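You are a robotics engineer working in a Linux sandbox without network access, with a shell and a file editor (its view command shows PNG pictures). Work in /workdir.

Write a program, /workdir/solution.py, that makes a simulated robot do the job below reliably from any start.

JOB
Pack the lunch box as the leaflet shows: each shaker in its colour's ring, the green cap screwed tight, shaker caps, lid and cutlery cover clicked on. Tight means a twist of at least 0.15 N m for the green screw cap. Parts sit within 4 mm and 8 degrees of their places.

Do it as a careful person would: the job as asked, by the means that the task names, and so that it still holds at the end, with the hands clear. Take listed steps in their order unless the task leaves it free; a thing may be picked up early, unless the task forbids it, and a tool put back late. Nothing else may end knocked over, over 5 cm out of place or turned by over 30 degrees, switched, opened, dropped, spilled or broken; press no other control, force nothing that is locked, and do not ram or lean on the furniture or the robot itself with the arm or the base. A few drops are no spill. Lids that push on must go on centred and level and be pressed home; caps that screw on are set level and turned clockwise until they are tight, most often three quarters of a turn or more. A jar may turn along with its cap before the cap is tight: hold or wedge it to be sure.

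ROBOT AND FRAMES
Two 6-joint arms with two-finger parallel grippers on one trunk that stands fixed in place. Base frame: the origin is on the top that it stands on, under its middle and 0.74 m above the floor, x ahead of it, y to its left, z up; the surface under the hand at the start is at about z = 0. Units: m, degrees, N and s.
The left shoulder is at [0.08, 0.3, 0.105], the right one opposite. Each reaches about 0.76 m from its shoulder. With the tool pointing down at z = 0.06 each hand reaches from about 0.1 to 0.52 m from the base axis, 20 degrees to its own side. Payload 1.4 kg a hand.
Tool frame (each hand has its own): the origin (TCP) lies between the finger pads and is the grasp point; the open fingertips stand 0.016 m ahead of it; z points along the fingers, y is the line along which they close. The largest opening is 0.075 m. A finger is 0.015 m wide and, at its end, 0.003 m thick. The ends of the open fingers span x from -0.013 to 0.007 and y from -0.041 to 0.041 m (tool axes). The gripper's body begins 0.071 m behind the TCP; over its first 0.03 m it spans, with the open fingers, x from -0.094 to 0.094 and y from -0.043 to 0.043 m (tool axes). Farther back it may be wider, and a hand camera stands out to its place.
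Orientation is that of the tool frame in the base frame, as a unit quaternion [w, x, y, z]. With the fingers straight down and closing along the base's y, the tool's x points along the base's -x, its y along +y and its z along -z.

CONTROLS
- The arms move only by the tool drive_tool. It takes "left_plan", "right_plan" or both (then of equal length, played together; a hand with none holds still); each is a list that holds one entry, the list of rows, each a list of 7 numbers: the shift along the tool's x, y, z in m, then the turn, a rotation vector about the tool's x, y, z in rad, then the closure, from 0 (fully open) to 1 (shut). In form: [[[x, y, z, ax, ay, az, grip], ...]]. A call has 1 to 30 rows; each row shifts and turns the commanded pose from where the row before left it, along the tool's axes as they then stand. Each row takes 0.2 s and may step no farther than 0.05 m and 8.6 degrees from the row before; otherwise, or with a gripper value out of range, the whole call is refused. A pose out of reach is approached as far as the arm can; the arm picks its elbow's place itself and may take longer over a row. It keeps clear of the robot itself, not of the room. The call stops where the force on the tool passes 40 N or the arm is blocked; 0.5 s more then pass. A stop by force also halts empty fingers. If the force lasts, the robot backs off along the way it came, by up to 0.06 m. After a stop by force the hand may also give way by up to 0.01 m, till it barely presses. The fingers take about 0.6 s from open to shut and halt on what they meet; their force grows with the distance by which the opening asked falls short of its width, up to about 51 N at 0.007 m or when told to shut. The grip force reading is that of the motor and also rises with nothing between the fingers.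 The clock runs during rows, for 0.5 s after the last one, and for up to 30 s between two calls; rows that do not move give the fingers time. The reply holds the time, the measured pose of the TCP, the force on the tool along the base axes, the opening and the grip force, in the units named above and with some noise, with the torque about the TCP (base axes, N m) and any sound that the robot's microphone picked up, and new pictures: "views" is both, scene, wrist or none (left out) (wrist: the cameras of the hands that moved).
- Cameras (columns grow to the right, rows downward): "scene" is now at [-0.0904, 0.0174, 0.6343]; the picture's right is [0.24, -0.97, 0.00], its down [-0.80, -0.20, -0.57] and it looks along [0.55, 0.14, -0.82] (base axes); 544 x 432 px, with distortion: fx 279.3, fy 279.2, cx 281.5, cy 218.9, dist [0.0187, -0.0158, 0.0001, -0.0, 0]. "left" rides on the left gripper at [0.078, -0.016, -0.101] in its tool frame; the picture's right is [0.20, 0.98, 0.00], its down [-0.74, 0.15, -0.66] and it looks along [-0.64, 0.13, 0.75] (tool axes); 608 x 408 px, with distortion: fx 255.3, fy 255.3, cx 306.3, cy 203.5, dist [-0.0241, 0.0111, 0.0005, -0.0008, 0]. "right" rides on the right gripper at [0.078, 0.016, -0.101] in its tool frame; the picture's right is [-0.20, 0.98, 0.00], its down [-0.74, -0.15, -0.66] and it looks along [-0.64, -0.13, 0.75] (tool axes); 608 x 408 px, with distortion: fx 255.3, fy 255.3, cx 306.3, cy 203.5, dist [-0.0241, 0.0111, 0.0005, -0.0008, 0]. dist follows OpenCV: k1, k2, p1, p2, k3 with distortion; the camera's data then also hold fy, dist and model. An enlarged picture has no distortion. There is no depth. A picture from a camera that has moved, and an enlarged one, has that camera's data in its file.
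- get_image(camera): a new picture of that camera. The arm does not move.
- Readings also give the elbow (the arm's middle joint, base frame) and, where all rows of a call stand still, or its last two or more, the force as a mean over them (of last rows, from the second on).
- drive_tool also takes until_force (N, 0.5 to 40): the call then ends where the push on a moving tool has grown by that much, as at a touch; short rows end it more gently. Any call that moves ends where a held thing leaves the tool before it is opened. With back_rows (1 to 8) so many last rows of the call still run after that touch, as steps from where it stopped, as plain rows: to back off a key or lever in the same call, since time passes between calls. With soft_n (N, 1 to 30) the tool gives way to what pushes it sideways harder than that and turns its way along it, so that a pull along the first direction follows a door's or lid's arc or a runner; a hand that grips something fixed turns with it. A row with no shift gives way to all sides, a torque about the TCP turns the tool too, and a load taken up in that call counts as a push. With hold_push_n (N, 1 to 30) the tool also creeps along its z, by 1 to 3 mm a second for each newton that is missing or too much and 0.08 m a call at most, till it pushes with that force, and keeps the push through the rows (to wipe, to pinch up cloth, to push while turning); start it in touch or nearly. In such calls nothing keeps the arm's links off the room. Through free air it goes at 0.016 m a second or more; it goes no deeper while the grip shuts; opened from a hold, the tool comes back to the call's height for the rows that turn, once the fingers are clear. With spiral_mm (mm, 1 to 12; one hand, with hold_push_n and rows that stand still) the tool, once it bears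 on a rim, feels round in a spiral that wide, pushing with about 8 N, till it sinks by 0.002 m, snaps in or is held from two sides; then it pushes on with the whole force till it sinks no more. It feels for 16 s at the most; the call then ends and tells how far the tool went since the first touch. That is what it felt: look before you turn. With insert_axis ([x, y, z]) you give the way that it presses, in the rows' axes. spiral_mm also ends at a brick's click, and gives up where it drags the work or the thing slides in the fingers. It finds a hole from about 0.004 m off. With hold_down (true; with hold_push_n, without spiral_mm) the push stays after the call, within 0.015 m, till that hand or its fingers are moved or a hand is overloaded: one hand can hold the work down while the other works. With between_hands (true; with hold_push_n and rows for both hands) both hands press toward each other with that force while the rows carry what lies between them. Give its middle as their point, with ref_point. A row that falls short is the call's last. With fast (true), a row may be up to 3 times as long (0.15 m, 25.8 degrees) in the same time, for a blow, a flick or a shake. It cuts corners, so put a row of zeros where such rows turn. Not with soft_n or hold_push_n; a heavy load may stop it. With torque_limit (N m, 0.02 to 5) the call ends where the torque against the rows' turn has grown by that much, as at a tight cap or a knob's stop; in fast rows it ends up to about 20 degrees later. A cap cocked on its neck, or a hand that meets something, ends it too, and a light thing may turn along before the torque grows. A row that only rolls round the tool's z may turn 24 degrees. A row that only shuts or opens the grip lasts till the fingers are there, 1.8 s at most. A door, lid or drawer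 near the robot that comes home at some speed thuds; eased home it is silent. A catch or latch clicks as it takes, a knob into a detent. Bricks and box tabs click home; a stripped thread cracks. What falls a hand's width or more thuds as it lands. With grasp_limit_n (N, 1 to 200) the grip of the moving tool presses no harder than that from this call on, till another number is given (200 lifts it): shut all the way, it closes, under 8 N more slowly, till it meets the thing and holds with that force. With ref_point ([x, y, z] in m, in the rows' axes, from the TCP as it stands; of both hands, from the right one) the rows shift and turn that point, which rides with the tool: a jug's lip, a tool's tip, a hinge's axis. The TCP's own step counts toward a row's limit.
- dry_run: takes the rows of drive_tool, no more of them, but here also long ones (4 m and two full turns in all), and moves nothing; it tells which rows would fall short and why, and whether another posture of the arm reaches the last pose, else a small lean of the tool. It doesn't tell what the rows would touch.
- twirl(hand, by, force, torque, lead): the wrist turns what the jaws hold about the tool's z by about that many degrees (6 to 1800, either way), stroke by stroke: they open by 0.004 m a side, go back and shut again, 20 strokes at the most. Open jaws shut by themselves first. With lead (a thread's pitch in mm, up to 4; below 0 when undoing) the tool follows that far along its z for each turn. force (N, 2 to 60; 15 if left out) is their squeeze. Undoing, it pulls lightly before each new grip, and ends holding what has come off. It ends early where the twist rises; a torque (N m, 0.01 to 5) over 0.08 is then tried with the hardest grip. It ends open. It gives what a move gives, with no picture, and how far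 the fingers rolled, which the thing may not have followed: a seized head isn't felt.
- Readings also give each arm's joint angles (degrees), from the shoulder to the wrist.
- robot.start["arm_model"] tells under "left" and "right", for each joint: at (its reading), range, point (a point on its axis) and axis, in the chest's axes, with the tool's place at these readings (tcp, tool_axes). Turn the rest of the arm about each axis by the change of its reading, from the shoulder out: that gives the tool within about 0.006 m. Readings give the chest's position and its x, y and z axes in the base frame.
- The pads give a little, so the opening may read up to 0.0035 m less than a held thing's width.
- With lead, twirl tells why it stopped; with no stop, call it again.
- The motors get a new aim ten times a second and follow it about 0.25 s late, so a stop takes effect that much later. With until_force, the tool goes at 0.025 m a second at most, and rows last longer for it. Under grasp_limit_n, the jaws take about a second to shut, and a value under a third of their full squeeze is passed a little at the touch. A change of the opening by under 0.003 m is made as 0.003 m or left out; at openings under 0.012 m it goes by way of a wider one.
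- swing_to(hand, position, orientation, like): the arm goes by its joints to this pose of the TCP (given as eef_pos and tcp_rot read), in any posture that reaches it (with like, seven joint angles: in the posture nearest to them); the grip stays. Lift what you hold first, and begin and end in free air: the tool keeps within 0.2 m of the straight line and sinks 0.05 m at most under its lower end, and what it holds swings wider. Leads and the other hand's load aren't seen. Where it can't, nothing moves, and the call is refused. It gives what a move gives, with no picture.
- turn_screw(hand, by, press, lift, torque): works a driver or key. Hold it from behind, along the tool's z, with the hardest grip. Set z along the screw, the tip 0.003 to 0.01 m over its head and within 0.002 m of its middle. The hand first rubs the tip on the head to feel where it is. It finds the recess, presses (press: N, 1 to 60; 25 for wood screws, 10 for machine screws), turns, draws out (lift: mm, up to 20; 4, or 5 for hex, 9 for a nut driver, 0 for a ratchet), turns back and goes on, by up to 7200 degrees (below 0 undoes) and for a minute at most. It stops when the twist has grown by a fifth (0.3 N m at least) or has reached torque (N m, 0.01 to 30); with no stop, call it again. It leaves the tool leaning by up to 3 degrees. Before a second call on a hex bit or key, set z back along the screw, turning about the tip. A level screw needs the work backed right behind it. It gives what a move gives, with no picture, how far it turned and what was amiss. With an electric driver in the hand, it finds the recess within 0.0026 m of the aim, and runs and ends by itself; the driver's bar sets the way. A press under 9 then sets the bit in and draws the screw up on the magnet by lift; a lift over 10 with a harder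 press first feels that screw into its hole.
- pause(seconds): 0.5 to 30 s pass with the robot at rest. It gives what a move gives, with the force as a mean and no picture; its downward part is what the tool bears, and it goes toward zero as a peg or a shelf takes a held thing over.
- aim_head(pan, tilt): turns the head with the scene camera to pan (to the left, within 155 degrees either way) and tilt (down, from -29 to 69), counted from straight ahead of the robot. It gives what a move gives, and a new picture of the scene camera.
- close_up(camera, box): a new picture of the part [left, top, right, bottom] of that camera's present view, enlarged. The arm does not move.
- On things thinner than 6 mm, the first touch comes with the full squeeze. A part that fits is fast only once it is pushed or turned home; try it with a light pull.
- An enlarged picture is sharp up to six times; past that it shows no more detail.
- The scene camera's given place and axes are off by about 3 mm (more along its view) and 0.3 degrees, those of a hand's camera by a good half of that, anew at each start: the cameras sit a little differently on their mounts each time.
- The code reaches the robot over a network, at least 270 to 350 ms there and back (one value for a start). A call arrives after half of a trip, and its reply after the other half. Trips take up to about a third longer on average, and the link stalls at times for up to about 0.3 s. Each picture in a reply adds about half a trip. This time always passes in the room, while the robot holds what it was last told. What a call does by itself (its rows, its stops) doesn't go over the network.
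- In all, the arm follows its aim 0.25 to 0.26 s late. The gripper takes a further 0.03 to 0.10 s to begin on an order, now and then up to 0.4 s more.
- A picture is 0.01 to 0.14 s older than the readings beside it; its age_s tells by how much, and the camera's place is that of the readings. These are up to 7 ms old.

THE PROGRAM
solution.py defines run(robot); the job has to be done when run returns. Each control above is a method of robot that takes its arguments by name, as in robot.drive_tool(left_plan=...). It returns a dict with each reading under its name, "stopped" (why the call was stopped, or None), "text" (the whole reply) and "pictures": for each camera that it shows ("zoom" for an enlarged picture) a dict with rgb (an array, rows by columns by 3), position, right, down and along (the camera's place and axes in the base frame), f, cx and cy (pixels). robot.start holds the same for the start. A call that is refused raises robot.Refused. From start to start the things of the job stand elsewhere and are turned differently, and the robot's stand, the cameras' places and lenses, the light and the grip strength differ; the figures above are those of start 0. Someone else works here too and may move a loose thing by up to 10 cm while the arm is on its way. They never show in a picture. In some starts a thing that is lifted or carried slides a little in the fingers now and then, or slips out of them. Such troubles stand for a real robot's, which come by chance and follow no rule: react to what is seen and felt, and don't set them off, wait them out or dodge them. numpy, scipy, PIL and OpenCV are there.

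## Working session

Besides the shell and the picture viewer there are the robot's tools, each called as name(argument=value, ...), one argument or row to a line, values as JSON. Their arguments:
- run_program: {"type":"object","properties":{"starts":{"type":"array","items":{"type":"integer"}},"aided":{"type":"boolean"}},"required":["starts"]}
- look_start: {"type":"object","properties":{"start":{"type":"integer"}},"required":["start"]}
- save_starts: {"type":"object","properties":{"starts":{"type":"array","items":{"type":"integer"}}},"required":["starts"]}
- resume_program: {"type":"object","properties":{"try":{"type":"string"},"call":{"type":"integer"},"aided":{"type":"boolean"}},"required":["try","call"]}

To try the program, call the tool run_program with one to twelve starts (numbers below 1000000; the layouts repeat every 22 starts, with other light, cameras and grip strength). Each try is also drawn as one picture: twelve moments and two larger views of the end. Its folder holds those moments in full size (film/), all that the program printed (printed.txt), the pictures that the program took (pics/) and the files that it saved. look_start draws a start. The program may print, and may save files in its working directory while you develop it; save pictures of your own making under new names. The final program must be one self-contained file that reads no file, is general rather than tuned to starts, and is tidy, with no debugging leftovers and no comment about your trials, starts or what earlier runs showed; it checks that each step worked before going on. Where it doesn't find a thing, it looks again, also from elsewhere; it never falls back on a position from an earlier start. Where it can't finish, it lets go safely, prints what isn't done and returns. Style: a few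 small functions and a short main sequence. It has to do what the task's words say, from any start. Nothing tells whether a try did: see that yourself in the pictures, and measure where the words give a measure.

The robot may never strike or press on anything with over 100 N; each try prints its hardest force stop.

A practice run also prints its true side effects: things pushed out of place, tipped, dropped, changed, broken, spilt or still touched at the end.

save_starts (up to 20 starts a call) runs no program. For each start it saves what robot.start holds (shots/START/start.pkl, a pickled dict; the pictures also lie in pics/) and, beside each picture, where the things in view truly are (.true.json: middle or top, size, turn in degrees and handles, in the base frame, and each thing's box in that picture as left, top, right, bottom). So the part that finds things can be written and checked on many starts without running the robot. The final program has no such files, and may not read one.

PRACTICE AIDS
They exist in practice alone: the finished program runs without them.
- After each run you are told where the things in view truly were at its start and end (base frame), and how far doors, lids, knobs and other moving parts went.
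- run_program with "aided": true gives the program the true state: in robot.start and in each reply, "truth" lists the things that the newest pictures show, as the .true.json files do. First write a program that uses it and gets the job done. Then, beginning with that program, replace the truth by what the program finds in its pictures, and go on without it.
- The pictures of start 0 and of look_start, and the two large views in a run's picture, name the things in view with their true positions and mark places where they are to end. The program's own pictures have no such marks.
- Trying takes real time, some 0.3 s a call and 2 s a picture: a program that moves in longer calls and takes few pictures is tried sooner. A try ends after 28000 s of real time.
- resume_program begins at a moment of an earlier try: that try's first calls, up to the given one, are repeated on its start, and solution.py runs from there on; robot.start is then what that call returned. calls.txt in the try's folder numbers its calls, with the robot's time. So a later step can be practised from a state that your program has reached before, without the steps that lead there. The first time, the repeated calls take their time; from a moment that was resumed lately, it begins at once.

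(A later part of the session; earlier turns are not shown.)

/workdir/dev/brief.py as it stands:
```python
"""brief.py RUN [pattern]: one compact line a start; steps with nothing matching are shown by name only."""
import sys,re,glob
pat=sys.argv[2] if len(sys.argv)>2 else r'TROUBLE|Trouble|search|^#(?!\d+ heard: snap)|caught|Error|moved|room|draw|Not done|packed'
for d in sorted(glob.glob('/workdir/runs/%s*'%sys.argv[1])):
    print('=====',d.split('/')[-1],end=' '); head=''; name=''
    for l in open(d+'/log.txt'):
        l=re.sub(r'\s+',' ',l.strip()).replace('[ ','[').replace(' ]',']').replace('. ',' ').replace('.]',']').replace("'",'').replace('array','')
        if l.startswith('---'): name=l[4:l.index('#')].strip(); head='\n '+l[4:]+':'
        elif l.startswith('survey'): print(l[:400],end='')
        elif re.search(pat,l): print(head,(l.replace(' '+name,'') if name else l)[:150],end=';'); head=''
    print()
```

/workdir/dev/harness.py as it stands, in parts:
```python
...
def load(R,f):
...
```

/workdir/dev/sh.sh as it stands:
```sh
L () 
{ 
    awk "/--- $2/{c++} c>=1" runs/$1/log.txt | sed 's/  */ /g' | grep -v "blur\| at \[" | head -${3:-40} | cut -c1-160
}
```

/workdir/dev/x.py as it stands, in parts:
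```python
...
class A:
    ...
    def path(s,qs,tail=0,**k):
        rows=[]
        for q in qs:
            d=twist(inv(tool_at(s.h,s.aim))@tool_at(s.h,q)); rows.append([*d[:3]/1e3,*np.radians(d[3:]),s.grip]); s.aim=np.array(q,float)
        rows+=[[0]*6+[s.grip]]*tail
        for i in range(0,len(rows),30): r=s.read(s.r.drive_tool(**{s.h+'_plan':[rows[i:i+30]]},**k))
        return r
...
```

run_program(
  starts=[138,139,140,141,144,146,147,148,149,150],
  aided=true,
)

```text
start 138: the program ran to its end; ended at 1688 s after 785 calls; force stops 0; side effects: none; picture: runs/035_start138/film.png
truly, at the start (base frame, m): lunch box middle [0.251, 0.362, 0.021], turned 132.0 degrees; long divider middle [0.483, 0.363, 0.024], turned -84.0 degrees; short divider middle [0.439, 0.358, 0.024], turned -84.0 degrees; ice pack middle [0.172, 0.15, 0.018], turned -169.0 degrees; frittata square middle [0.381, 0.096, 0.021], turned -40.0 degrees; frittata square middle [0.463, -0.032, 0.015], turned 157.0 degrees; orange tomato middle [0.469, 0.131, 0.018], turned 25.0 degrees; orange tomato middle [0.644, 0.079, 0.012], turned -162.0 degrees; orange tomato middle [0.425, 0.237, 0.012], turned -26.0 degrees; dressing pot middle [0.285, -0.048, 0.022], turned 94.0 degrees; salt shaker middle [0.063, 0.064, 0.022], turned 171.0 degrees; pepper shaker middle [0.124, -0.032, 0.022], turned -144.0 degrees; travel fork middle [0.416, 0.583, 0.016], turned -87.0 degrees; travel spoon middle [0.469, 0.586, 0.016], turned -87.0 degrees; green screw cap middle [0.332, 0.19, 0.008], turned -88.0 degrees; white shaker cap middle [0.275, 0.078, 0.006], turned -115.0 degrees
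truly, at the end (base frame, m): lunch box middle [0.237, 0.451, 0.021], turned 131.0 degrees; travel fork middle [0.248, 0.457, 0.063], turned 131.0 degrees; travel spoon middle [0.229, 0.442, 0.063], turned 131.0 degrees; lunch box lid middle [0.237, 0.451, 0.054], turned 131.0 degrees; cutlery cover middle [0.237, 0.451, 0.077], turned 131.0 degrees; tomato dish middle [0.24, -0.765, 0.005], turned -90.0 degrees; serving platter middle [0.365, -0.49, 0.008], turned -90.0 degrees
calls 785 t 1687.7 cpu 49 MB 295

start 139: the program ran to its end; ended at 1704 s after 810 calls; force stops 0; side effects: none; picture: runs/035_start139/film.png
truly, at the start (base frame, m): lunch box middle [0.3, 0.132, 0.021], turned -91.0 degrees; long divider middle [0.487, 0.163, 0.024], turned -77.0 degrees; short divider middle [0.444, 0.153, 0.024], turned -77.0 degrees; ice pack middle [0.315, -0.055, 0.018], turned -90.0 degrees; frittata square middle [0.431, -0.011, 0.019], turned 37.0 degrees; frittata square middle [0.25, -0.063, 0.015], turned -98.0 degrees; orange tomato middle [0.576, -0.112, 0.012], turned -27.0 degrees; orange tomato middle [0.508, -0.128, 0.018], turned -76.0 degrees; orange tomato middle [0.362, -0.218, 0.012], turned -68.0 degrees; dressing pot middle [0.136, 0.048, 0.022], turned -99.0 degrees; salt shaker middle [0.252, -0.143, 0.022], turned 76.0 degrees; pepper shaker middle [0.542, -0.226, 0.022], turned -44.0 degrees; travel fork middle [0.428, 0.376, 0.016], turned -69.0 degrees; travel spoon middle [0.478, 0.395, 0.016], turned -69.0 degrees; green screw cap middle [0.148, 0.175, 0.008], turned -144.0 degrees; white shaker cap middle [0.114, -0.156, 0.006], turned -32.0 degrees
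truly, at the end (base frame, m): lunch box middle [0.295, 0.132, 0.021], turned -92.0 degrees; travel fork middle [0.281, 0.131, 0.063], turned -92.0 degrees; travel spoon middle [0.308, 0.13, 0.063], turned -93.0 degrees; lunch box lid middle [0.295, 0.132, 0.054], turned 88.0 degrees; cutlery cover middle [0.295, 0.132, 0.077], turned 89.0 degrees; frittata wedge middle [0.272, -0.48, 0.025], turned 0.0 degrees; frittata wedge middle [0.272, -0.4, 0.025], turned 0.0 degrees; frittata wedge middle [0.404, -0.48, 0.025], turned 180.0 degrees; serving platter middle [0.365, -0.69, 0.008], turned -90.0 degrees; frittata board middle [0.338, -0.4, 0.006], turned -90.0 degrees; frittata wedge middle [0.272, -0.32, 0.025], turned 0.0 degrees; pepper tin middle [0.16, 0.845, 0.009], turned 4.0 degrees; frittata wedge middle [0.404, -0.4, 0.025], turned 180.0 degrees
calls 810 t 1703.5 cpu 55 MB 297

start 140: the program ran to its end; ended at 2059 s after 942 calls; force stops 0; side effects: none; picture: runs/035_start140/film.png
truly, at the start (base frame, m): lunch box middle [0.312, 0.055, 0.021], turned -90.0 degrees; long divider middle [0.486, 0.061, 0.024], turned -88.0 degrees; short divider middle [0.442, 0.06, 0.024], turned -88.0 degrees; ice pack middle [0.592, -0.343, 0.018], turned -111.0 degrees; frittata square middle [0.387, -0.344, 0.015], turned 108.0 degrees; frittata square middle [0.273, -0.116, 0.015], turned 112.0 degrees; orange tomato middle [0.484, -0.314, 0.012], turned -17.0 degrees; orange tomato middle [0.326, -0.242, 0.012], turned 84.0 degrees; orange tomato middle [0.224, -0.197, 0.012], turned 118.0 degrees; dressing pot middle [0.175, 0.123, 0.022], turned -97.0 degrees; salt shaker middle [0.186, -0.111, 0.022], turned 106.0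 degrees; pepper shaker middle [0.249, -0.264, 0.022], turned -56.0 degrees; travel fork middle [0.43, 0.309, 0.016], turned -99.0 degrees; travel spoon middle [0.482, 0.301, 0.016], turned -99.0 degrees; green screw cap middle [0.255, -0.335, 0.008], turned 165.0 degrees; white shaker cap middle [0.175, -0.171, 0.006], turned 20.0 degrees
truly, at the end (base frame, m): lunch box middle [0.308, 0.056, 0.021], turned -90.0 degrees; travel fork middle [0.294, 0.055, 0.063], turned -90.0 degrees; travel spoon middle [0.32, 0.054, 0.063], turned -90.0 degrees; lunch box lid middle [0.308, 0.056, 0.054], turned -90.0 degrees; cutlery cover middle [0.308, 0.056, 0.077], turned 90.0 degrees; frittata wedge middle [0.272, -0.5, 0.025], turned 0.0 degrees; pepper tin middle [0.16, 0.745, 0.009], turned 4.0 degrees; frittata wedge middle [0.272, -0.42, 0.025], turned 0.0 degrees; frittata board middle [0.338, -0.5, 0.006], turned -90.0 degrees; frittata wedge middle [0.404, -0.58, 0.025], turned 180.0 degrees; frittata wedge middle [0.404, -0.5, 0.025], turned 180.0 degrees; frittata wedge middle [0.404, -0.42, 0.025], turned 180.0 degrees
calls 942 t 2058.5 cpu 61 MB 276

start 141: the program ran to its end; ended at 1711 s after 792 calls; force stops 0; side effects: none; picture: runs/035_start141/film.png
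truly, at the start (base frame, m): lunch box middle [0.302, 0.268, 0.021], turned -90.0 degrees; long divider middle [0.459, 0.253, 0.024], turned -94.0 degrees; short divider middle [0.415, 0.256, 0.024], turned -94.0 degrees; ice pack middle [0.126, -0.133, 0.018], turned 95.0 degrees; frittata square middle [0.306, -0.04, 0.015], turned 69.0 degrees; frittata square middle [0.389, -0.046, 0.021], turned -124.0 degrees; orange tomato middle [0.475, 0.117, 0.012], turned 4.0 degrees; orange tomato middle [0.244, 0.095, 0.012], turned 142.0 degrees; orange tomato middle [0.278, -0.147, 0.012], turned -122.0 degrees; dressing pot middle [0.149, 0.156, 0.022], turned -137.0 degrees; salt shaker middle [0.092, 0.092, 0.022], turned -87.0 degrees; pepper shaker middle [0.619, 0.02, 0.022], turned -162.0 degrees; travel fork middle [0.401, 0.498, 0.016], turned -68.0 degrees; travel spoon middle [0.45, 0.517, 0.016], turned -68.0 degrees; green screw cap middle [0.326, 0.059, 0.008], turned 21.0 degrees; white shaker cap middle [0.1, -0.023, 0.006], turned -53.0 degrees
truly, at the end (base frame, m): lunch box middle [0.294, 0.272, 0.021], turned -90.0 degrees; travel fork middle [0.281, 0.27, 0.063], turned -90.0 degrees; travel spoon middle [0.307, 0.272, 0.063], turned -89.0 degrees; lunch box lid middle [0.294, 0.272, 0.054], turned 90.0 degrees; cutlery cover middle [0.294, 0.272, 0.077], turned 90.0 degrees; frittata wedge middle [0.272, -0.38, 0.025], turned 0.0 degrees; serving platter middle [0.365, -0.59, 0.008], turned -90.0 degrees; frittata wedge middle [0.272, -0.3, 0.025], turned 0.0 degrees; frittata wedge middle [0.404, -0.38, 0.025], turned 180.0 degrees
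truly, parts that move: green gift box right inner wall turns from 90 (shut) to 0 (open) degrees: 0 at the start, 0 to 0 on the way, 0 at the end
calls 792 t 1710.9 cpu 58 MB 269

start 144: the program ran to its end; ended at 1863 s after 881 calls; force stops 0; side effects: none; picture: runs/035_start144/film.png
truly, at the start (base frame, m): lunch box middle [0.242, 0.378, 0.021], turned -9.0 degrees; long divider middle [0.485, 0.383, 0.024], turned -99.0 degrees; short divider middle [0.442, 0.39, 0.024], turned -99.0 degrees; ice pack middle [0.217, -0.005, 0.018], turned -33.0 degrees; frittata square middle [0.221, 0.226, 0.015], turned -58.0 degrees; frittata square middle [0.356, 0.072, 0.019], turned -67.0 degrees; orange tomato middle [0.364, -0.004, 0.012], turned -135.0 degrees; orange tomato middle [0.612, 0.098, 0.012], turned 14.0 degrees; orange tomato middle [0.493, 0.15, 0.018], turned 133.0 degrees; dressing pot middle [0.364, 0.237, 0.022], turned 143.0 degrees; salt shaker middle [0.158, 0.138, 0.022], turned 127.0 degrees; pepper shaker middle [0.278, 0.117, 0.022], turned -14.0 degrees; travel fork middle [0.438, 0.587, 0.016], turned -73.0 degrees; travel spoon middle [0.489, 0.602, 0.016], turned -73.0 degrees; green screw cap middle [0.521, -0.003, 0.008], turned -158.0 degrees; white shaker cap middle [0.432, 0.273, 0.006], turned -43.0 degrees
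truly, at the end (base frame, m): lunch box middle [0.267, 0.393, 0.021], turned -51.0 degrees; travel fork middle [0.257, 0.383, 0.063], turned -51.0 degrees; travel spoon middle [0.276, 0.401, 0.063], turned -51.0 degrees; lunch box lid middle [0.267, 0.393, 0.054], turned -51.0 degrees; cutlery cover middle [0.267, 0.393, 0.077], turned 129.0 degrees; tomato dish middle [0.24, -0.765, 0.005], turned -90.0 degrees; serving platter middle [0.365, -0.49, 0.008], turned -90.0 degrees
calls 881 t 1862.7 cpu 55 MB 297

start 146: the program ran to its end; ended at 1776 s after 843 calls; force stops 0; side effects: none; picture: runs/035_start146/film.png
truly, at the start (base frame, m): lunch box middle [0.251, 0.389, 0.021], turned -170.0 degrees; long divider middle [0.476, 0.361, 0.024], turned -92.0 degrees; short divider middle [0.432, 0.363, 0.024], turned -92.0 degrees; ice pack middle [0.244, 0.103, 0.018], turned -14.0 degrees; frittata square middle [0.161, 0.193, 0.015], turned -117.0 degrees; frittata square middle [0.422, 0.028, 0.019], turned 175.0 degrees; orange tomato middle [0.584, 0.02, 0.012], turned 90.0 degrees; orange tomato middle [0.291, -0.035, 0.012], turned 178.0 degrees; orange tomato middle [0.442, 0.134, 0.012], turned 8.0 degrees; dressing pot middle [0.075, 0.143, 0.022], turned -81.0 degrees; salt shaker middle [0.251, 0.027, 0.022], turned 155.0 degrees; pepper shaker middle [0.501, -0.02, 0.022], turned 151.0 degrees; travel fork middle [0.395, 0.579, 0.016], turned -98.0 degrees; travel spoon middle [0.448, 0.572, 0.016], turned -98.0 degrees; green screw cap middle [0.343, 0.241, 0.008], turned 146.0 degrees; white shaker cap middle [0.255, 0.206, 0.006], turned -10.0 degrees
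truly, at the end (base frame, m): lunch box middle [0.273, 0.415, 0.021], turned 139.0 degrees; travel fork middle [0.28, 0.424, 0.063], turned 139.0 degrees; travel spoon middle [0.264, 0.404, 0.063], turned 139.0 degrees; lunch box lid middle [0.273, 0.415, 0.054], turned 139.0 degrees; cutlery cover middle [0.273, 0.415, 0.077], turned 139.0 degrees; tomato dish middle [0.24, -0.765, 0.005], turned -90.0 degrees; cutlery rest middle [0.422, 0.578, 0.006], turned -98.0 degrees; serving platter middle [0.365, -0.49, 0.008], turned -90.0 degrees
calls 843 t 1775.7 cpu 54 MB 306

start 147: the program ran to its end; ended at 1866 s after 869 calls; force stops 0; side effects: none; picture: runs/035_start147/film.png
truly, at the start (base frame, m): lunch box middle [0.298, 0.319, 0.021], turned -82.0 degrees; long divider middle [0.491, 0.242, 0.024], turned -93.0 degrees; short divider middle [0.447, 0.245, 0.024], turned -93.0 degrees; ice pack middle [0.32, 0.004, 0.018], turned -75.0 degrees; frittata square middle [0.603, -0.12, 0.015], turned 100.0 degrees; frittata square middle [0.567, -0.044, 0.015], turned 22.0 degrees; orange tomato middle [0.353, -0.137, 0.012], turned 180.0 degrees; orange tomato middle [0.376, -0.091, 0.012], turned -96.0 degrees; orange tomato middle [0.312, -0.087, 0.012], turned 95.0 degrees; dressing pot middle [0.222, -0.022, 0.022], turned 72.0 degrees; salt shaker middle [0.213, 0.159, 0.022], turned 77.0 degrees; pepper shaker middle [0.297, 0.143, 0.022], turned -42.0 degrees; travel fork middle [0.368, 0.538, 0.016], turned -95.0 degrees; travel spoon middle [0.421, 0.534, 0.016], turned -95.0 degrees; green screw cap middle [0.139, 0.146, 0.008], turned 147.0 degrees; white shaker cap middle [0.188, -0.11, 0.006], turned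 150.0 degrees
truly, at the end (base frame, m): lunch box middle [0.295, 0.323, 0.021], turned -82.0 degrees; travel fork middle [0.282, 0.321, 0.063], turned -82.0 degrees; travel spoon middle [0.309, 0.324, 0.063], turned -83.0 degrees; lunch box lid middle [0.295, 0.323, 0.054], turned -82.0 degrees; cutlery cover middle [0.295, 0.323, 0.077], turned -82.0 degrees; frittata wedge middle [0.272, -0.38, 0.025], turned 0.0 degrees; cutlery rest middle [0.395, 0.539, 0.006], turned -95.0 degrees; frittata wedge middle [0.272, -0.3, 0.025], turned 0.0 degrees
calls 869 t 1865.4 cpu 57 MB 271

start 148: the program ran to its end; ended at 1697 s after 820 calls; force stops 0; side effects: none; picture: runs/035_start148/film.png
truly, at the start (base frame, m): lunch box middle [0.201, 0.517, 0.021], turned -90.0 degrees; long divider middle [0.369, 0.505, 0.024], turned -90.0 degrees; short divider middle [0.325, 0.505, 0.024], turned -90.0 degrees; ice pack middle [0.205, 0.255, 0.018], turned 4.0 degrees; frittata square middle [0.423, 0.111, 0.015], turned 38.0 degrees; frittata square middle [0.204, 0.17, 0.015], turned 155.0 degrees; orange tomato middle [0.309, 0.356, 0.012], turned 144.0 degrees; orange tomato middle [0.472, 0.286, 0.012], turned 107.0 degrees; orange tomato middle [0.288, 0.209, 0.018], turned 68.0 degrees; salt shaker middle [-0.044, 0.152, 0.022], turned -130.0 degrees; pepper shaker middle [0.013, 0.45, 0.022], turned 163.0 degrees; travel fork middle [0.268, 0.735, 0.016], turned -105.0 degrees; travel spoon middle [0.319, 0.722, 0.016], turned -105.0 degrees; green screw cap middle [-0.039, 0.259, 0.008], turned -74.0 degrees; white shaker cap middle [-0.045, 0.422, 0.006], turned 89.0 degrees; black shaker cap middle [0.115, 0.161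, 0.006], turned -20.0 degrees
truly, at the end (base frame, m): lunch box middle [0.201, 0.516, 0.021], turned -90.0 degrees; travel fork middle [0.189, 0.517, 0.063], turned -90.0 degrees; travel spoon middle [0.215, 0.518, 0.063], turned -91.0 degrees; lunch box lid middle [0.201, 0.516, 0.054], turned 90.0 degrees; cutlery cover middle [0.201, 0.516, 0.077], turned 90.0 degrees; divider holder middle [0.349, 0.505, 0.009], turned -90.0 degrees; cutlery rest middle [0.295, 0.731, 0.006], turned -105.0 degrees; serving platter middle [0.265, -0.34, 0.008], turned -90.0 degrees
calls 820 t 1696.9 cpu 57 MB 328

start 149: the program ran to its end; ended at 2151 s after 929 calls; force stops 0; side effects: fp wedge5 was pushed out of place; fp wedge0 was pushed out of place; picture: runs/035_start149/film.png
truly, at the start (base frame, m): lunch box middle [0.301, 0.306, 0.021], turned -88.0 degrees; long divider middle [0.479, 0.322, 0.024], turned -102.0 degrees; short divider middle [0.436, 0.331, 0.024], turned -102.0 degrees; ice pack middle [0.136, 0.162, 0.018], turned 180.0 degrees; frittata square middle [0.431, 0.159, 0.019], turned 36.0 degrees; frittata square middle [0.567, 0.01, 0.015], turned 27.0 degrees; orange tomato middle [0.454, 0.053, 0.012], turned -82.0 degrees; orange tomato middle [0.414, -0.036, 0.012], turned 23.0 degrees; orange tomato middle [0.298, -0.058, 0.012], turned -88.0 degrees; dressing pot middle [0.281, 0.114, 0.022], turned -131.0 degrees; salt shaker middle [0.133, -0.076, 0.022], turned -55.0 degrees; pepper shaker middle [0.27, 0.009, 0.022], turned -27.0 degrees; travel fork middle [0.427, 0.54, 0.016], turned -92.0 degrees; travel spoon middle [0.479, 0.538, 0.016], turned -92.0 degrees; white shaker cap middle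 [0.63, 0.024, 0.006], turned -155.0 degrees; black shaker cap middle [0.202, 0.014, 0.006], turned 26.0 degrees
truly, at the end (base frame, m): lunch box middle [0.3, 0.308, 0.021], turned -88.0 degrees; long divider middle [0.3, 0.308, 0.022], turned 92.0 degrees; short divider middle [0.3, 0.308, 0.022], turned -178.0 degrees; ice pack middle [0.136, 0.162, 0.018], turned 180.0 degrees; frittata square middle [0.403, 0.248, 0.022], turned 97.0 degrees; frittata square middle [0.26, 0.388, 0.019], turned 93.0 degrees; orange tomato middle [0.454, 0.053, 0.012], turned -82.0 degrees; orange tomato middle [0.414, -0.036, 0.012], turned 23.0 degrees; orange tomato middle [0.298, -0.058, 0.012], turned -88.0 degrees; dressing pot middle [0.281, 0.114, 0.022], turned -131.0 degrees; salt shaker middle [0.133, -0.076, 0.022], turned -55.0 degrees; pepper shaker middle [0.27, 0.009, 0.022], turned -27.0 degrees; travel fork middle [0.427, 0.54, 0.016], turned -92.0 degrees; travel spoon middle [0.479, 0.538, 0.016], turned -92.0 degrees; green screw cap middle [0.154, 0.358, 0.008], turned -97.0 degrees; white shaker cap middle [0.63, 0.024, 0.006], turned -155.0 degrees
calls 929 t 2150.4 cpu 75 MB 479

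start 150: the program ran to its end; ended at 1872 s after 896 calls; force stops 0; side effects: none; picture: runs/035_start150/film.png
truly, at the start (base frame, m): lunch box middle [0.295, 0.193, 0.021], turned -92.0 degrees; long divider middle [0.489, 0.166, 0.024], turned -82.0 degrees; short divider middle [0.446, 0.16, 0.024], turned -82.0 degrees; ice pack middle [0.069, 0.138, 0.018], turned 163.0 degrees; frittata square middle [0.462, -0.159, 0.021], turned -57.0 degrees; frittata square middle [0.396, 0.026, 0.015], turned -103.0 degrees; orange tomato middle [0.074, -0.066, 0.012], turned 169.0 degrees; orange tomato middle [0.339, -0.24, 0.012], turned -149.0 degrees; orange tomato middle [0.392, -0.168, 0.018], turned -160.0 degrees; dressing pot middle [0.294, -0.132, 0.022], turned -131.0 degrees; salt shaker middle [0.178, -0.065, 0.022], turned -109.0 degrees; pepper shaker middle [0.098, -0.129, 0.022], turned -171.0 degrees; travel fork middle [0.415, 0.422, 0.016], turned -95.0 degrees; travel spoon middle [0.468, 0.418, 0.016], turned -95.0 degrees; green screw cap middle [0.182, -0.207, 0.008], turned -3.0 degrees; white shaker cap middle [0.464, -0.25, 0.006], turned -19.0 degrees
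truly, at the end (base frame, m): lunch box middle [0.272, 0.203, 0.021], turned -93.0 degrees; travel fork middle [0.258, 0.203, 0.063], turned -92.0 degrees; travel spoon middle [0.285, 0.201, 0.063], turned -92.0 degrees; lunch box lid middle [0.272, 0.203, 0.054], turned -93.0 degrees; cutlery cover middle [0.272, 0.203, 0.077], turned -93.0 degrees; frittata wedge middle [0.272, -0.48, 0.025], turned 0.0 degrees; frittata wedge middle [0.272, -0.4, 0.025], turned 0.0 degrees; frittata wedge middle [0.404, -0.48, 0.025], turned 180.0 degrees; frittata wedge middle [0.272, -0.32, 0.025], turned 0.0 degrees; frittata board middle [0.338, -0.4, 0.006], turned -90.0 degrees; serving platter middle [0.365, -0.69, 0.008], turned -90.0 degrees; pepper tin middle [0.16, 0.845, 0.009], turned 4.0 degrees; frittata wedge middle [0.404, -0.4, 0.025], turned 180.0 degrees
calls 896 t 1871.5 cpu 64 MB 335
```

```bash
cd /workdir; python3 dev/brief.py 035 | cut -c1-420
```

```text
===== 035_start138 survey (([5.1, 5]), {box: ([8., -84., 0., 0]), tomato 1: ([6., -2., 0., 0])})
 long divider # 85: room [-0 -24 -0 0 0 -10] [34 0] left 0; moved box 0.04 [29.9 -10.6 -0 0 0 -89.1]; search box 0.51 852 [0 0 -0 -0 0 -0]; Trouble: the left hand cannot get there with the box;
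 long divider # 91: room [48 -12 -0 -0 -0 0] [44 0] left -12; moved box 0.33 [38.8 42 0 -0.2 -0.1 89.5];
 pepper shaker # 361: #387 STOP stopped in row 3 (left hand): it sank and bears again, or is held from two sides; the commanded pose is now the measured one; #387 the left tool went since the first touch: [0.0003, 0.0, -0.0081];
 cover # 714: The lunch box is packed.;
===== 035_start139 survey (([-1.6, -3.5]), {tomato 2: ([0., -0., -4., 0]), tomato 3: ([1., -0., -4., 0]), pepper shaker: ([-6., -0., 0., 0]), fork: ([3., 4., -0., -1])})
 frittata 2 # 179: search 0.64 130 [2.6 -3.5 -3.6 -0 -0 5.2]; Trouble: the has slipped in the fingers;
 frittata 2 # 195: search 0.64 134 [5.1 -0.4 -7.4 -0 0 7.6]; Trouble: the fingers missed the;
 frittata 2 # 224: caught [-0.4 0.3 -0.6 -0.2 -0.1 0.2]; #255 STOP stopped in row 3 (left hand): the held thing left the tool; the commanded pose is now the measured one;
 pepper shaker # 407: Trouble: the right hand cannot get there with the;
 cover # 765: The lunch box is packed.;
===== 035_start140 survey (([-8.1, 4]), {long divider: ([-5., -4., -0., -1]), short divider: ([-5., -4., -0., -1])})
 frittata 2 # 194: caught [1.1 1.2 -0.3 -0.1 0 0.3];
 ice pack # 238: Trouble: the right hand cannot get there with the;
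 ice pack # 242: caught [0.1 -0.6 0.2 0.4 -0.2 0.2];
 green cap # 568: Trouble: the fingers missed the;
 green cap # 584: moved 0.02 [-48.7 -11.6 -0 -0 -0 -0];
 lid # 675: Trouble: the frittata 1 does not sit right;
 frittata 1 # 691: caught [0.5 -0.9 -0.4 0.2 -0 0.1];
 lid # 739: Trouble: the frittata 2 does not sit right;
 cover # 895: The lunch box is packed.;
===== 035_start141 survey (([0.2, 0.4]), {frittata 1: ([69., -26., -1., 4]), tomato 3: ([0., -2., 5., 0]), pepper shaker: ([-2., -5., -0., 0])})
 frittata 1 # 154: moved 0.0 [-74 -1.6 0.8 -0 -0 -4.5];
 cover # 747: The lunch box is packed.;
===== 035_start144 survey (([-0.65, 2.85]), {tomato 3: ([-2., -0., 6., 0])})
 long divider # 84: room [24 24 -0 -0 0 -40] [77 0] left 0;
 frittata 1 # 168: #191 STOP stopped in row 4 (left hand): the held thing left the tool; the commanded pose is now the measured one; caught [-0.6 -0.3 -0.9 0.1 0.2 -0];
 frittata 2 # 212: caught [-1 1.4 0.3 0.3 0.1 -0.2];
 tomato 3 # 360: caught [-1.8 -0.7 40.9 0.7 0.4 0.2]; caught [-0.7 -0.3 40.9 0.6 0.3 0.1]; caught [-1.1 -0.9 40.8 0.9 0.3 0.5]; caught [-0.9 -1.1 40.7 0.7 0.5 0.1]; Trouble: the does not go into its place;
 cover # 835: The lunch box is packed.;
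===== 035_start146 survey (([1.85, 2.5]), {})
 long divider # 86: room [-24 -24 -0 0 -0 -50] [78 0] left 0;
 frittata 1 # 164: #176 STOP stopped in row 3 (left hand): the held thing left the tool; the commanded pose is now the measured one; #179 STOP stopped in row 1 (left hand): the held thing left the tool; the commanded pose is now the measured one; Trouble: the has slipped out;
 cover # 763: Trouble: the left hand cannot get there with the;
 cover # 785: draw -2.0081298725942283 [-38 47 58 48 90 84] [541 618 62] [-63 -41]; The lunch box is packed.;
===== 035_start147 survey (([-3.05, -0.35]), {frittata 1: ([0., -0., -4., -1]), frittata 2: ([1., 0., -4., -0])})
 frittata 2 # 225: #240 STOP stopped in row 3 (right hand): the held thing left the tool; the commanded pose is now the measured one;
 cover # 800: Trouble: the left hand cannot get there with the;
 cover # 814: draw -1.5911757584687747 [-31 50 53 52 91 -84] [523 633 57] [-110 8]; moved 0.05 [12.7 10.2 0.1 0 -0.2 0.5]; search 0.63 241 [0 0 0 0 0 -0]; The lunch box is packed.;
===== 035_start148 survey (([2.7, 1.3]), {frittata 2: ([-0., 0., -5., -1]), tomato 1: ([1., -0., -6., 0]), green cap: ([-3., 6., 0., 0]), white cap: ([428., -0., 0., 0])})
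 white cap # 483: Trouble: the is not where it was;
 cover # 764: draw -2.7915251321163526 [-60 60 44 29 85 86] [445 852 55] [-63 -90]; The lunch box is packed.;
===== 035_start149 survey (([-2.3 , 2.95]), {frittata 1: ([-0., 1., -6., -0]), white cap: ([-7., -7., -0., 0])})
 frittata 1 # 150: Trouble: the left hand cannot get there with the;
 frittata 2 # 217: #234 STOP stopped in row 12 (left hand): the held thing left the tool; the commanded pose is now the measured one; Trouble: the left arm was stopped: stopped in row 12 (left hand): the held thing left the tool; the commanded pose is now the measured one;
 frittata 2 # 235: draw 37.42833901936579 [20 -21 137 40 87 78] [287 -159 80] [-93 -58]; #337 right hand out of reach, approached as far as the arm can: row 19 (row 19: the arm would meet the robots body; short by 0.004 m and 0.0 degrees); Trouble: the right arm was stopped: out of reach;
 frittata 2 # 338: draw 38.86119859278418 [32 -15 128 41 92 -1] [286 -161 79] [-109 16]; search 0.0 0 [91.7 2.6 -0.3 -0.7 0.4 17.4]; Trouble: the is not where it was;
 frittata 2 # 341: draw 40.01190395325758 [21 0 115 39 92 -1] [370 -184 80] [-103 -38]; search 0.0 0 [2.4 6 0 -0 0 9.5]; Trouble: the is not where it was;
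 frittata 2 # 434: draw 27.733711992276522 [-7 -2 118 39 92 -1] [377 -343 80] [-107 -23]; #534 right hand out of reach, approached as far as the arm can: row 19 (row 19: the arm would meet the robots body; short by 0.006 m and 0.0 degrees); Trouble: the right arm was stopped: out of reach;
 frittata 2 # 535: draw 33.82397997729479 [-7 -11 130 25 92 -1] [374 -342 73] [-107 -24]; search 0.0 0 [-75.8 -15.5 3.4 -0.6 -1.6 10.8]; draw 7.371461435189324 [-27 -27 140 43 86 77] [297 -359 83] [-99 -48]; Trouble: the is not where it was;
 frittata 2 # 549: draw 35.12050104216471 [-31 -41 146 51 84 72] [248 -343 80] [-98 -50]; Trouble: the is not where it was;
 frittata 2 # 643: draw 41.05357594919697 [1 -26 140 42 86 77] [301 -240 80] [-107 -26]; Trouble: the is not where it was;
 frittata 2 # 738: Trouble: the is not where it was;
 frittata 2 # 833: draw 40.01190196984333 [7 1 114 39 92 -1] [393 -264 80] [-109 -12]; Trouble: the is not where it was; Not done:, ice pack, tomato 1, tomato 2, tomato 3, pepper shaker, salt shaker, pot, black cap, white cap, green cap, lid, spoon, fork, cover;
===== 035_start150 survey (([4.75, 4.45]), {frittata 1: ([1., 0., -4., 0]), tomato 1: ([1., -2., 4., 0])})
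 pepper shaker # 370: #401 STOP stopped in row 3 (left hand): it sank and bears again, or is held from two sides; the commanded pose is now the measured one; #401 the left tool went since the first touch: [-0.0003, 0.0013, -0.0094];
 salt shaker # 408: #435 STOP stopped in row 3 (left hand): it sank and bears again, or is held from two sides; the commanded pose is now the measured one; #435 the left tool went since the first touch: [-0.0001, -0.0011, -0.0084];
 pot # 442: moved green cap 0.14 [-8.2 -8.6 -0.1 -0 0 0];
 fork # 767: Trouble: the lid is not where it was;
 cover # 798: draw -4.833333333333333 [-29 57 35 61 91 -2] [547 578 58] [-96 -54]; The lunch box is packed.;
```

```bash
cd /workdir; cat dev/mont.py | head -30; python3 - <<'E'
import pickle,numpy as np,glob,os,cv2
L=pickle.load(open('runs/035_start149/log.pkl','rb'))
last=None
for c in L:
    if 225<c[0]<250:
        T=[(t['centre'],t['tilt'],t['yaw'],t['foot_top_z']) for t in c[3].get('truth') or [] if t['name']=='frittata square']
        if T!=last: print(c[0],T,np.round(c[3].get('left_eef_pos',0),3)); last=T
P=[c for c in L if c[1] in('get_image','close_up','aim_head')]
F=sorted(glob.glob('runs/035_start149/pics/*.png'),key=lambda f:int(os.path.basename(f).split('_')[0]))[3:]
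print([(i,c[0],os.path.basename(F[i])) for i,c in enumerate(P) if 235<c[0]<262 and c[1]=='aim_head'])
k=[i for i,c in enumerate(P) if c[0]>235 and c[1]=='aim_head'][0]
cv2.imwrite('tmp/o.png',np.hstack([cv2.imread(F[k+13]),cv2.imread(F[k+7])]))
E
```

```text
import sys,cv2,numpy as np
def mont(ims,out,cols=3,scale=1.0,labels=None):
    ims=[cv2.imread(i)[:,:,::-1] if isinstance(i,str) else i for i in ims]
    h=max(i.shape[0] for i in ims); w=max(i.shape[1] for i in ims)
    rows=(len(ims)+cols-1)//cols
    W=np.zeros((rows*h,cols*w,3),np.uint8)
    for k,i in enumerate(ims):
        i=np.ascontiguousarray(i).copy()
        if labels: cv2.putText(i,str(labels[k]),(4,16),0,0.55,(255,0,255),1,cv2.LINE_AA)
        W[k//cols*h:k//cols*h+i.shape[0],k%cols*w:k%cols*w+i.shape[1]]=i
    if scale!=1: W=cv2.resize(W,None,fx=scale,fy=scale,interpolation=cv2.INTER_AREA if scale<1 else cv2.INTER_CUBIC)
    cv2.imwrite(out,W[:,:,::-1])
if __name__=='__main__':
    import os
    f=sys.argv[3:]
    mont(f,'/workdir/tmp/a.png',int(sys.argv[1]),float(sys.argv[2]),[os.path.basename(x)[:-4] for x in f])
def plot(panels,out='/workdir/tmp/a.png',W=1400,H=130,xs=None):
    col=[(255,80,0),(0,0,255),(0,150,0),(150,0,150),(0,150,150),(0,0,0)]
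    ims=[]
    for k,ser in enumerate(panels):
        im=np.full((H,W,3),255,np.uint8); lo=min(np.min(s) for s in ser); hi=max(np.max(s) for s in ser)+1e-9
        for s,c in zip(ser,col):
            x=np.linspace(60,W-5,len(s)) if xs is None else 60+(W-65)*(xs[k]-xs[k].min())/np.ptp(xs[k])
            pts=np.c_[x,H-5-(H-10)*(np.asarray(s)-lo)/(hi-lo)].astype(np.int32)
            if xs is None: cv2.polylines(im,[pts],False,c,1,cv2.LINE_AA)
            else:
                for q in pts: cv2.circle(im,tuple(map(int,q)),2,c,-1)
        cv2.putText(im,'%.2f'%hi,(0,12),0,.45,(0,0,0));cv2.putText(im,'%.2f'%lo,(0,H-4),0,.45,(0,0,0)); im[-1]=0
        ims.append(im)
    cv2.imwrite(out,np.vstack(ims))
226 [([0.431, 0.159, 0.019], 12, 36.0, [0.0, 0.038]), ([0.26, 0.388, 0.019], 0, 93.0, [0.004, 0.034])] [0.43  0.16  0.057]
232 [([0.43, 0.158, 0.019], 12, 36.0, [0.0, 0.039]), ([0.26, 0.388, 0.019], 0, 93.0, [0.004, 0.034])] [0.429 0.16  0.034]
233 [([0.428, 0.159, 0.05], 13, 36.0, [0.031, 0.07]), ([0.26, 0.388, 0.019], 0, 93.0, [0.004, 0.034])] [0.427 0.161 0.067]
234 [([0.403, 0.248, 0.022], 90, 97.0, [0.0, 0.043]), ([0.26, 0.388, 0.019], 0, 93.0, [0.004, 0.034])] [0.351 0.28  0.111]
[(66, 243, '282_scene.png'), (69, 246, '285_scene.png'), (72, 249, '288_scene.png'), (75, 252, '291_scene.png'), (78, 255, '294_scene.png'), (81, 258, '297_scene.png')]
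```

View /workdir/tmp/o.png

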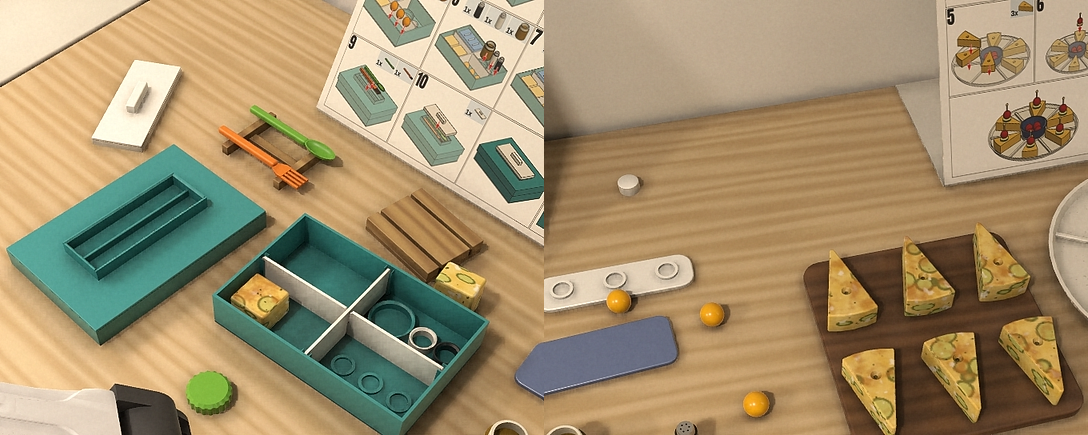

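```bash
cd /workdir; source dev/sh.sh; L 035_start138 "long divider" 26; echo; L 035_start144 "tomato 3" 14; echo; awk '/--- tomato 3 # 360/{c=1} c&&/Trouble/{d=1} d' runs/035_start144/log.txt | sed 's/  */ /g' | grep -v "blur\| at \[" | head -16 | cut -c1-140; echo;  L 035_start150 "fork" 30
```

```text
--- long divider # 85
room [ -0. -24. -0. 0. 0. -10.] [34. 0.] left 0
 moved box 0.04 [ 29.9 -10.6 -0. 0. 0. -89.1]
 wide box 0.51 0.49 [ 0.1 -0.2 -0.4 0.1 0.1 -0.5]
 search box 0.51 852 [ 0. 0. -0. -0. 0. -0.]
 locate box 0.51 852 [-0.2 0.3 0.3 0.1 0.1 -0.4]

Trouble: the left hand cannot get there with the box
--- long divider # 91
room [ 48. -12. -0. -0. -0. 0.] [44. 0.] left -12
 moved box 0.33 [38.8 42. 0. -0.2 -0.1 89.5]
 locate box 0.8 816 [-0.1 0.1 1. 0. -0.1 0.1]
 locate box 0.84 873 [-1. -1.8 2.2 0. -0.3 -0.3]
 locate box 0.82 880 [-0.2 -0.1 0.6 0.1 -0.1 0. ]
 settle 0 1.2 [-0.1 0.1 0.1]
 grasp box [ 0.1 1. 1.1 -0.2 -0.1 -0.1] opening 2.7 3 57.2
plan long divider 2.5 ('left', 12.0) None 2.1 0.4
 locate long divider 0.83 327 [ 2.8 1.7 -0.3 0.1 -0.1 0.5]
 settle 0 0.4 [-0.1 0.7 2.1]
 grasp long divider [ 0.1 0.6 2.2 -0.3 -0.2 -0.2] opening 2.1 3 49.7
 along long divider 0.9 222 1.43 -1.81 [ 1.5 -1. -0.2 0.2 -0.1 0.4]
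 locate box 0.86 727 [ 2.1 -2.1 2.1 0.2 -0.1 0.3]
 along long divider 1.0 245 -0.16 0.12 [-0.2 -0.4 0. 0.2 -0. -0.3]
 settle 0 7.3 [ 0.2 -0.2 -4.2]
 down [-1.4 -1.3 2.8 -0.3 0.3 0. ] [1.4 1.3 2.8]
 side view 0.71 [ -9. -49. 15. 0. 0. 80.]

--- tomato 3 # 360
plan tomato 3 1.6 ('left', 0.0) None 1.0 0.6
 locate tomato 3 1.0 55 [ 2.5 -1.6 -4.4 0. 0. -0. ]
 locate tomato 3 0.91 334 [ 0.4 0.3 1.5 -0. -0. 0. ]
 settle 0 1.0 [-0.9 -0.7 0.8]
 clasp 0.7 23.1 6.5
 grasp tomato 3 [-0.7 -1.5 3.6 0.3 0.1 -0.2] opening 23.1 24 6.5
 in hand tomato 3 0.55 242 [-1.1 0.6 -0. -0. 0. 0. ]
 locate box 0.72 751 [ 0.8 0.4 0. -0. -0. 0.1]
 settle 20 20.0 [ 1.6 -0.9 -40.9]
 caught [-1.8 -0.7 40.9 0.7 0.4 0.2]
 in hand tomato 3 0.63 252 [-0.5 0.6 -0. -0. 0. 0. ]
 locate box 0.71 760 [-0.1 0. -0. -0. -0. -0. ]
 settle 20 21.3 [ 0.7 -0.5 -40.9]

Trouble: the tomato 3 does not go into its place
--- tomato 3 # 414
 in hand tomato 3 0.78 233 [-0.6 -0.6 -0. 0. 0. 0. ]
 settle 0 -0.1 [ 0.1 -0.1 1.5]
plan tomato 3 5.6 ('left', 12.0) None 4.8 1.4
 locate tomato 3 1.0 57 [-3.2 2.4 -3.4 -0. 0. 0. ]
 locate tomato 3 0.82 364 [ 0.4 -2.3 3.4 0. 0. 0. ]
 locate tomato 3 0.82 334 [ 0.2 -0.1 0.3 -0. -0. -0. ]
 settle 0 1.1 [-0.9 0.3 1.3]
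 clasp 0.7 23.1 5.5
 grasp tomato 3 [ 0.1 -0. 3.4 -0.2 0.1 -0. ] opening 23.1 24 5.5
 in hand tomato 3 0.96 254 [-0.8 0.6 -0. -0. 0. -0. ]
 locate box 0.79 646 [-0.4 -0.9 0. -0.1 0. 0. ]
 settle 0 1.4 [ 0.5 0.4 -0.5]
 down [-0.6 0.4 0.4 0.1 -0. 0.2] [-0.7 0.2 0.4]
 locate box 0.8 640 [ 0.4 0.3 -0.2 -0. -0.1 -0. ]

--- fork # 767
plan fork 18.7 ('left', 0.0) None 0.1 18.3
 locate fork 0.92 237 [-1. 1.7 -0.7 -0. 0.1 0.2]
 locate fork 0.93 369 [ 0.1 -0.5 0.1 -0. 0.2 0.1]
 settle 0 0.9 [-0.3 -0.2 -0.7]
 grasp fork [-0.1 0.5 2.6 -0.4 0.1 -0.1] opening 9.4 10 22.7
 in hand fork 0.91 258 [-1.8 0.1 -0.2 -0.1 -2.9 0.1]
 locate lid 0.93 700 [-1. -0.1 -0.1 0. 0. -0.1]
 settle 0 4.7 [ 0. -0.4 -1.4]
 down [-0.1 0.5 1.4 0.2 0. 0. ] [-0.1 0.5 1.4]
 wide lid 0.14 0.11 [-4.6 -1.8 -3. 0. 0. 2.3]
 lost lid 0.14 661

Trouble: the lid is not where it was
--- cover # 798
 locate lid 0.91 1112 [-1. 0.4 -1.6 0. -0.1 -0.1]
 verify spoon 0.86 213 [ 0.5 -0.8 0.5 1.1 -0.6 0.6] [ 0.5 -0.8]
 verify fork 0.98 126 [ 0.1 -1. -0.2 -0.7 0.4 -0.1] [ 0.1 -1. ]
draw -4.833333333333333 [-29. 57. 35. 61. 91. -2.] [547. 578. 58.] [-96. -54.]
 locate cover 0.86 414 [ 0.5 -0.2 1.9 0.2 0. 0.1]
 locate cover 0.93 423 [ 3.3 4.5 -0.9 -0. 0.3 -0. ]
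plan cover 2.7 ('left', 24.0) None 2.6 0.0
 locate lid 0.91 875 [-1.4 0.2 -0.1 -0.4 -0.5 0.3]
 locate cover 0.93 504 [ 2. 0.8 1.3 0.2 -0. -0.1]
 locate cover 0.94 510 [ 0. -0.3 -0.1 0.1 -0.1 -0.1]
 settle 0 0.7 [0.8 0.3 0.5]
 grasp cover [ 0.1 0.6 0.4 -0.1 -0.4 -0.2] opening 49.0 50 48.0
 side view 0.76 [-45. 54. 15. 0. -0. 40.]
 in hand cover 0.93 521 [-0.4 0. 0. -0.1 -0.8 0.1]
 locate lid 0.91 583 [ 0.7 1.1 0.6 0.3 -0.2 -0.2]
```

```bash
cd /workdir; source dev/sh.sh; grep -A60 "^--- frittata 1 # 1" runs/035_start140/log.txt | grep "astray\|verify fri\|TRUE\|caught\|down" | sed 's/  */ /g' | head -14; L 035_start140 "lid" 56 | grep -v "settle\|clasp"; echo; L 035_start139 "frittata 2" 42 | grep -v "clasp"
```

```text
 down [-0.1 0.1 0.5 -0. -0.1 -0.1] [ 0.1 -0.1 0.5]
 astray 0.83 0.94 [-1. -1.7 1.1] [ 0.3 0.7 -1.7 -0.2 0.3 0.1]
 verify frittata 1 0.99 125 [-1.6 2.7 0.6 1.4 -0.3 0.4] [ 1.6 -2.7]
 TRUE [-80. -38. 4. -91.] tilt 0 top 34
 down [ 0.9 -0.3 -0.1 -0.2 -0.1 0.3] [-0.9 0.3 -0.1]
 astray 0.83 0.88 [-1.4 -1.8 0.2] [ 0.1 0.5 -0.7 0. 0. -0. ]
 caught [ 1.1 1.2 -0.3 -0.1 0. 0.3]
 down [-1.5 0.9 -0.9 0. 0.3 0. ] [ 1.8 -0.4 -0.9]
 astray 0.86 0.88 [ 1.6 -1.8 0.2] [ 0.3 0.1 -0.8 -0.1 -0.1 0.1]
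 verify frittata 2 0.78 73 [-2.7 1.6 0.4 -0.8 0. -0.2] [ 2.7 -1.6]
 TRUE [-28. -38. 4. -90.] tilt 0 top 34
--- lid # 675
 locate box 0.82 678 [ 2.9 -1.6 -2.8 0. -0.1 -0.3]
 verify frittata 1 0.99 104 [-2.4 2.4 0.7 -0.7 0.2 -0.8] [ 2.4 -2.4]
 verify frittata 2 0.87 102 [-3.1 2. 0.4 -0.7 0.3 -0.2] [ 3.1 -2. ]
 verify ice pack 0.97 137 [-0.4 -1.7 0.2 0.4 0.7 0.2] [-0.4 -1.7]
 verify tomato 1 1.0 65 [ 0.5 0.5 -0.1 -0.7 -0.2 0. ] [-0.5 -0.5]
 verify tomato 2 1.0 65 [ 0.1 0.6 0.3 -0.6 0.1 -0. ] [-0.1 -0.6]
 verify tomato 3 1.0 65 [ 0.1 0.7 0.1 -0.6 0.3 -0. ] [-0.1 -0.7]
 locate box 0.85 821 [ 0. -0.9 -0.9 -0.2 -0. -0.2]
 verify frittata 1 0.95 94 [-2.5 2.1 1.2 -0.5 -0.1 -0.8] [ 2.5 -2.1]
 verify frittata 1 0.98 299 [-2.4 2.4 1.5 -0.3 -0. -0.8] [ 2.4 -2.4]

Trouble: the frittata 1 does not sit right
--- frittata 1 # 691
plan frittata 1 18.2 ('left', 12.0) None 14.5 3.7
 locate frittata 1 0.94 82 [ 0.7 -1. 1.6 0.5 0. 0.4]
 locate frittata 1 0.8 279 [ 0.2 0.5 0.8 1. 0.8 -0.4]
 grasp frittata 1 [ 0.2 0.9 2.4 -0.2 -0.2 0.3] opening 41.7 43 6.9
 in hand frittata 1 0.99 297 [-0.3 0.3 3.9 0.9 -2.4 0.1]
 locate box 0.78 311 [ 0.3 1.3 2.8 -0.1 -0.7 0.2]
 down [ 0.3 -0.3 -0.3 0. 0. 0. ] [ 0.3 -0.3 -0.3]
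 astray 0.84 0.92 [ 0.4 -2.7 0.2] [ 0.5 0.9 0. -0.1 -0.3 -0.2]
 caught [ 0.5 -0.9 -0.4 0.2 -0. 0.1]
 in hand frittata 1 0.9 298 [ 0.5 -0. 0. -0.1 -1.6 0. ]
 locate box 0.89 327 [ 0.3 -0.5 0.5 0. -0.3 -0.1]
 down [-0.6 0.1 -0.3 0.1 0.3 -0. ] [-0.6 1.6 -0.2]
 astray 0.86 0.9 [-0.2 -1. 0.2] [ 0.2 1.4 -0.1 -0.1 -0.2 -0. ]
 locate box 0.91 367 [-0.2 -0.1 0.1 -0. -0.1 -0.1]
 verify frittata 1 0.88 72 [-1.4 -0.9 0.6 0.6 0. 0.7] [-1.4 -0.9]
 TRUE [-84. -37. 4. -90.] tilt 0 top 34
== checkpoint frittata 1 call 739 t 1621.2 cpu 54
--- lid # 739
 wide box 0.66 0.83 [ 2.4 -0.3 -7.5 0.2 0.3 -0.4]
 locate box 0.83 662 [ 2.4 -0.3 -7.5 0.2 0.3 -0.4]
 verify frittata 1 0.86 106 [-1.5 -0.9 0.6 1. 0.6 0.3] [-1.5 -0.9]
 verify frittata 2 0.85 102 [-3.1 1.9 0.4 -0.7 -0.1 0.1] [ 3.1 -1.9]
 verify ice pack 0.96 137 [-0.9 -1.4 0.6 0.6 0.9 0. ] [-0.9 -1.4]
 verify tomato 1 1.0 65 [ 0.2 0.7 -0.1 -0.7 -0.2 0. ] [-0.2 -0.7]
 verify tomato 2 1.0 65 [-0.1 0.8 0.4 -0.6 0.1 -0. ] [ 0.1 -0.8]
 verify tomato 3 1.0 65 [-0.2 0.9 0.2 -0.6 0.3 -0. ] [ 0.2 -0.9]
 locate box 0.77 588 [-0.5 -0.4 -1.9 -0. 0.4 -0.2]
 verify frittata 2 0.93 71 [-3.1 1.6 0.9 -0.8 0.1 -0.2] [ 3.1 -1.6]
 verify frittata 2 0.98 248 [-3.1 1.9 1.4 -0.6 0.1 -0. ] [ 3.1 -1.9]

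Trouble: the frittata 2 does not sit right
--- frittata 2 # 755
plan frittata 2 14.5 ('right', 12.0) None 10.8 4.3
 locate frittata 2 0.99 72 [-0.8 0.6 -1.2 0.2 -0.3 0.1]
 locate frittata 2 0.97 248 [ 0.3 0.4 0.3 0.7 -0.8 0.3]
 grasp frittata 2 [-0.2 -1.9 1.9 0.5 -0.1 -0.3] opening 42.7 43 2.2

--- frittata 2 # 179
plan frittata 2 4.5 ('left', 12.0) None 0.6 4.4
 wide frittata 2 0.64 0.62 [0.8 2.2 4.9 2.2 1.3 2.3]
 search frittata 2 0.64 130 [ 2.6 -3.5 -3.6 -0. -0. 5.2]
 locate frittata 2 0.64 130 [1. 0.9 3.5 0.6 1.6 2.9]
 locate frittata 2 0.92 445 [-2.2 -0.1 0.3 -0.1 10.9 -5.5]
 settle 0 0.8 [ 0.3 -0.1 0. ]
 grasp frittata 2 [ 0.2 -0.2 -0.5 0.1 -0.3 0.1] opening 45.5 43 4.7
 in hand frittata 2 0.43 386 [ 0.7 -0.5 -0.5 1.4 0.2 -3.6]

Trouble: the frittata 2 has slipped in the fingers
--- frittata 2 # 195
 in hand frittata 2 0.29 409 [ 0.7 0.3 0. 0.6 -0.2 -2.5]
 settle 0 0.0 [-0.4 -0.8 -0.5]
plan frittata 2 4.6 ('left', 12.0) None 0.6 4.4
 wide frittata 2 0.64 0.66 [-3.6 -3.1 4. -4.8 6.6 4.1]
 search frittata 2 0.64 134 [ 5.1 -0.4 -7.4 -0. 0. 7.6]
 locate frittata 2 0.64 134 [-2.6 -2.9 2.8 -4.6 5.3 4.8]
 locate frittata 2 0.98 445 [ 2. -2.5 -1.1 -11.4 -4.2 -5.6]
 locate frittata 2 0.98 445 [ 0.3 0.1 -0.3 -0.6 -0.6 -0.4]
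 settle 0 0.7 [ 0.4 -0.6 0.4]
 grasp frittata 2 [ 0.4 -0.6 0.7 -0. -0.1 0.5] opening 47.1 43 2.9

Trouble: the fingers missed the frittata 2
--- frittata 2 # 224
plan frittata 2 9.2 ('left', -12.0) None 0.6 5.0
 locate frittata 2 0.94 94 [ 0.5 -0.3 1.3 -0.9 1.4 0.4]
 locate frittata 2 0.87 445 [-0.2 -0.7 -0.6 -0.9 1.9 -0.8]
 settle 0 0.8 [ 0.5 0.8 -3.1]
 grasp frittata 2 [ 0.8 1. -2.8 -0.6 0.2 0. ] opening 42.5 43 2.4
 in hand frittata 2 0.81 317 [ 1. 0.1 4.3 0.6 -9.2 0.2]
 locate box 0.89 651 [ 1.9 -0.7 0.6 -0. 0. 0. ]
 settle 0 1.6 [-0.2 -0.2 0.6]
 down [-0. -0.3 -0.6 -0.1 -0. 0.3] [ 0. 0.3 -0.6]
 astray 0.91 0.78 [ 2.3 -0.4 0.9] [-0.6 -0.2 0.5 0. 0.1 0. ]
 caught [-0.4 0.3 -0.6 -0.2 -0.1 0.2]
#255 STOP stopped in row 3 (left hand): the held thing left the tool; the commanded pose is now the measured one
 in hand frittata 2 0.99 356 [ 2.6 0.1 -1.8 -0.6 -1.5 -0.4]
 locate box 0.89 656 [ 0.2 0. 0.1 -0. -0. -0. ]
```

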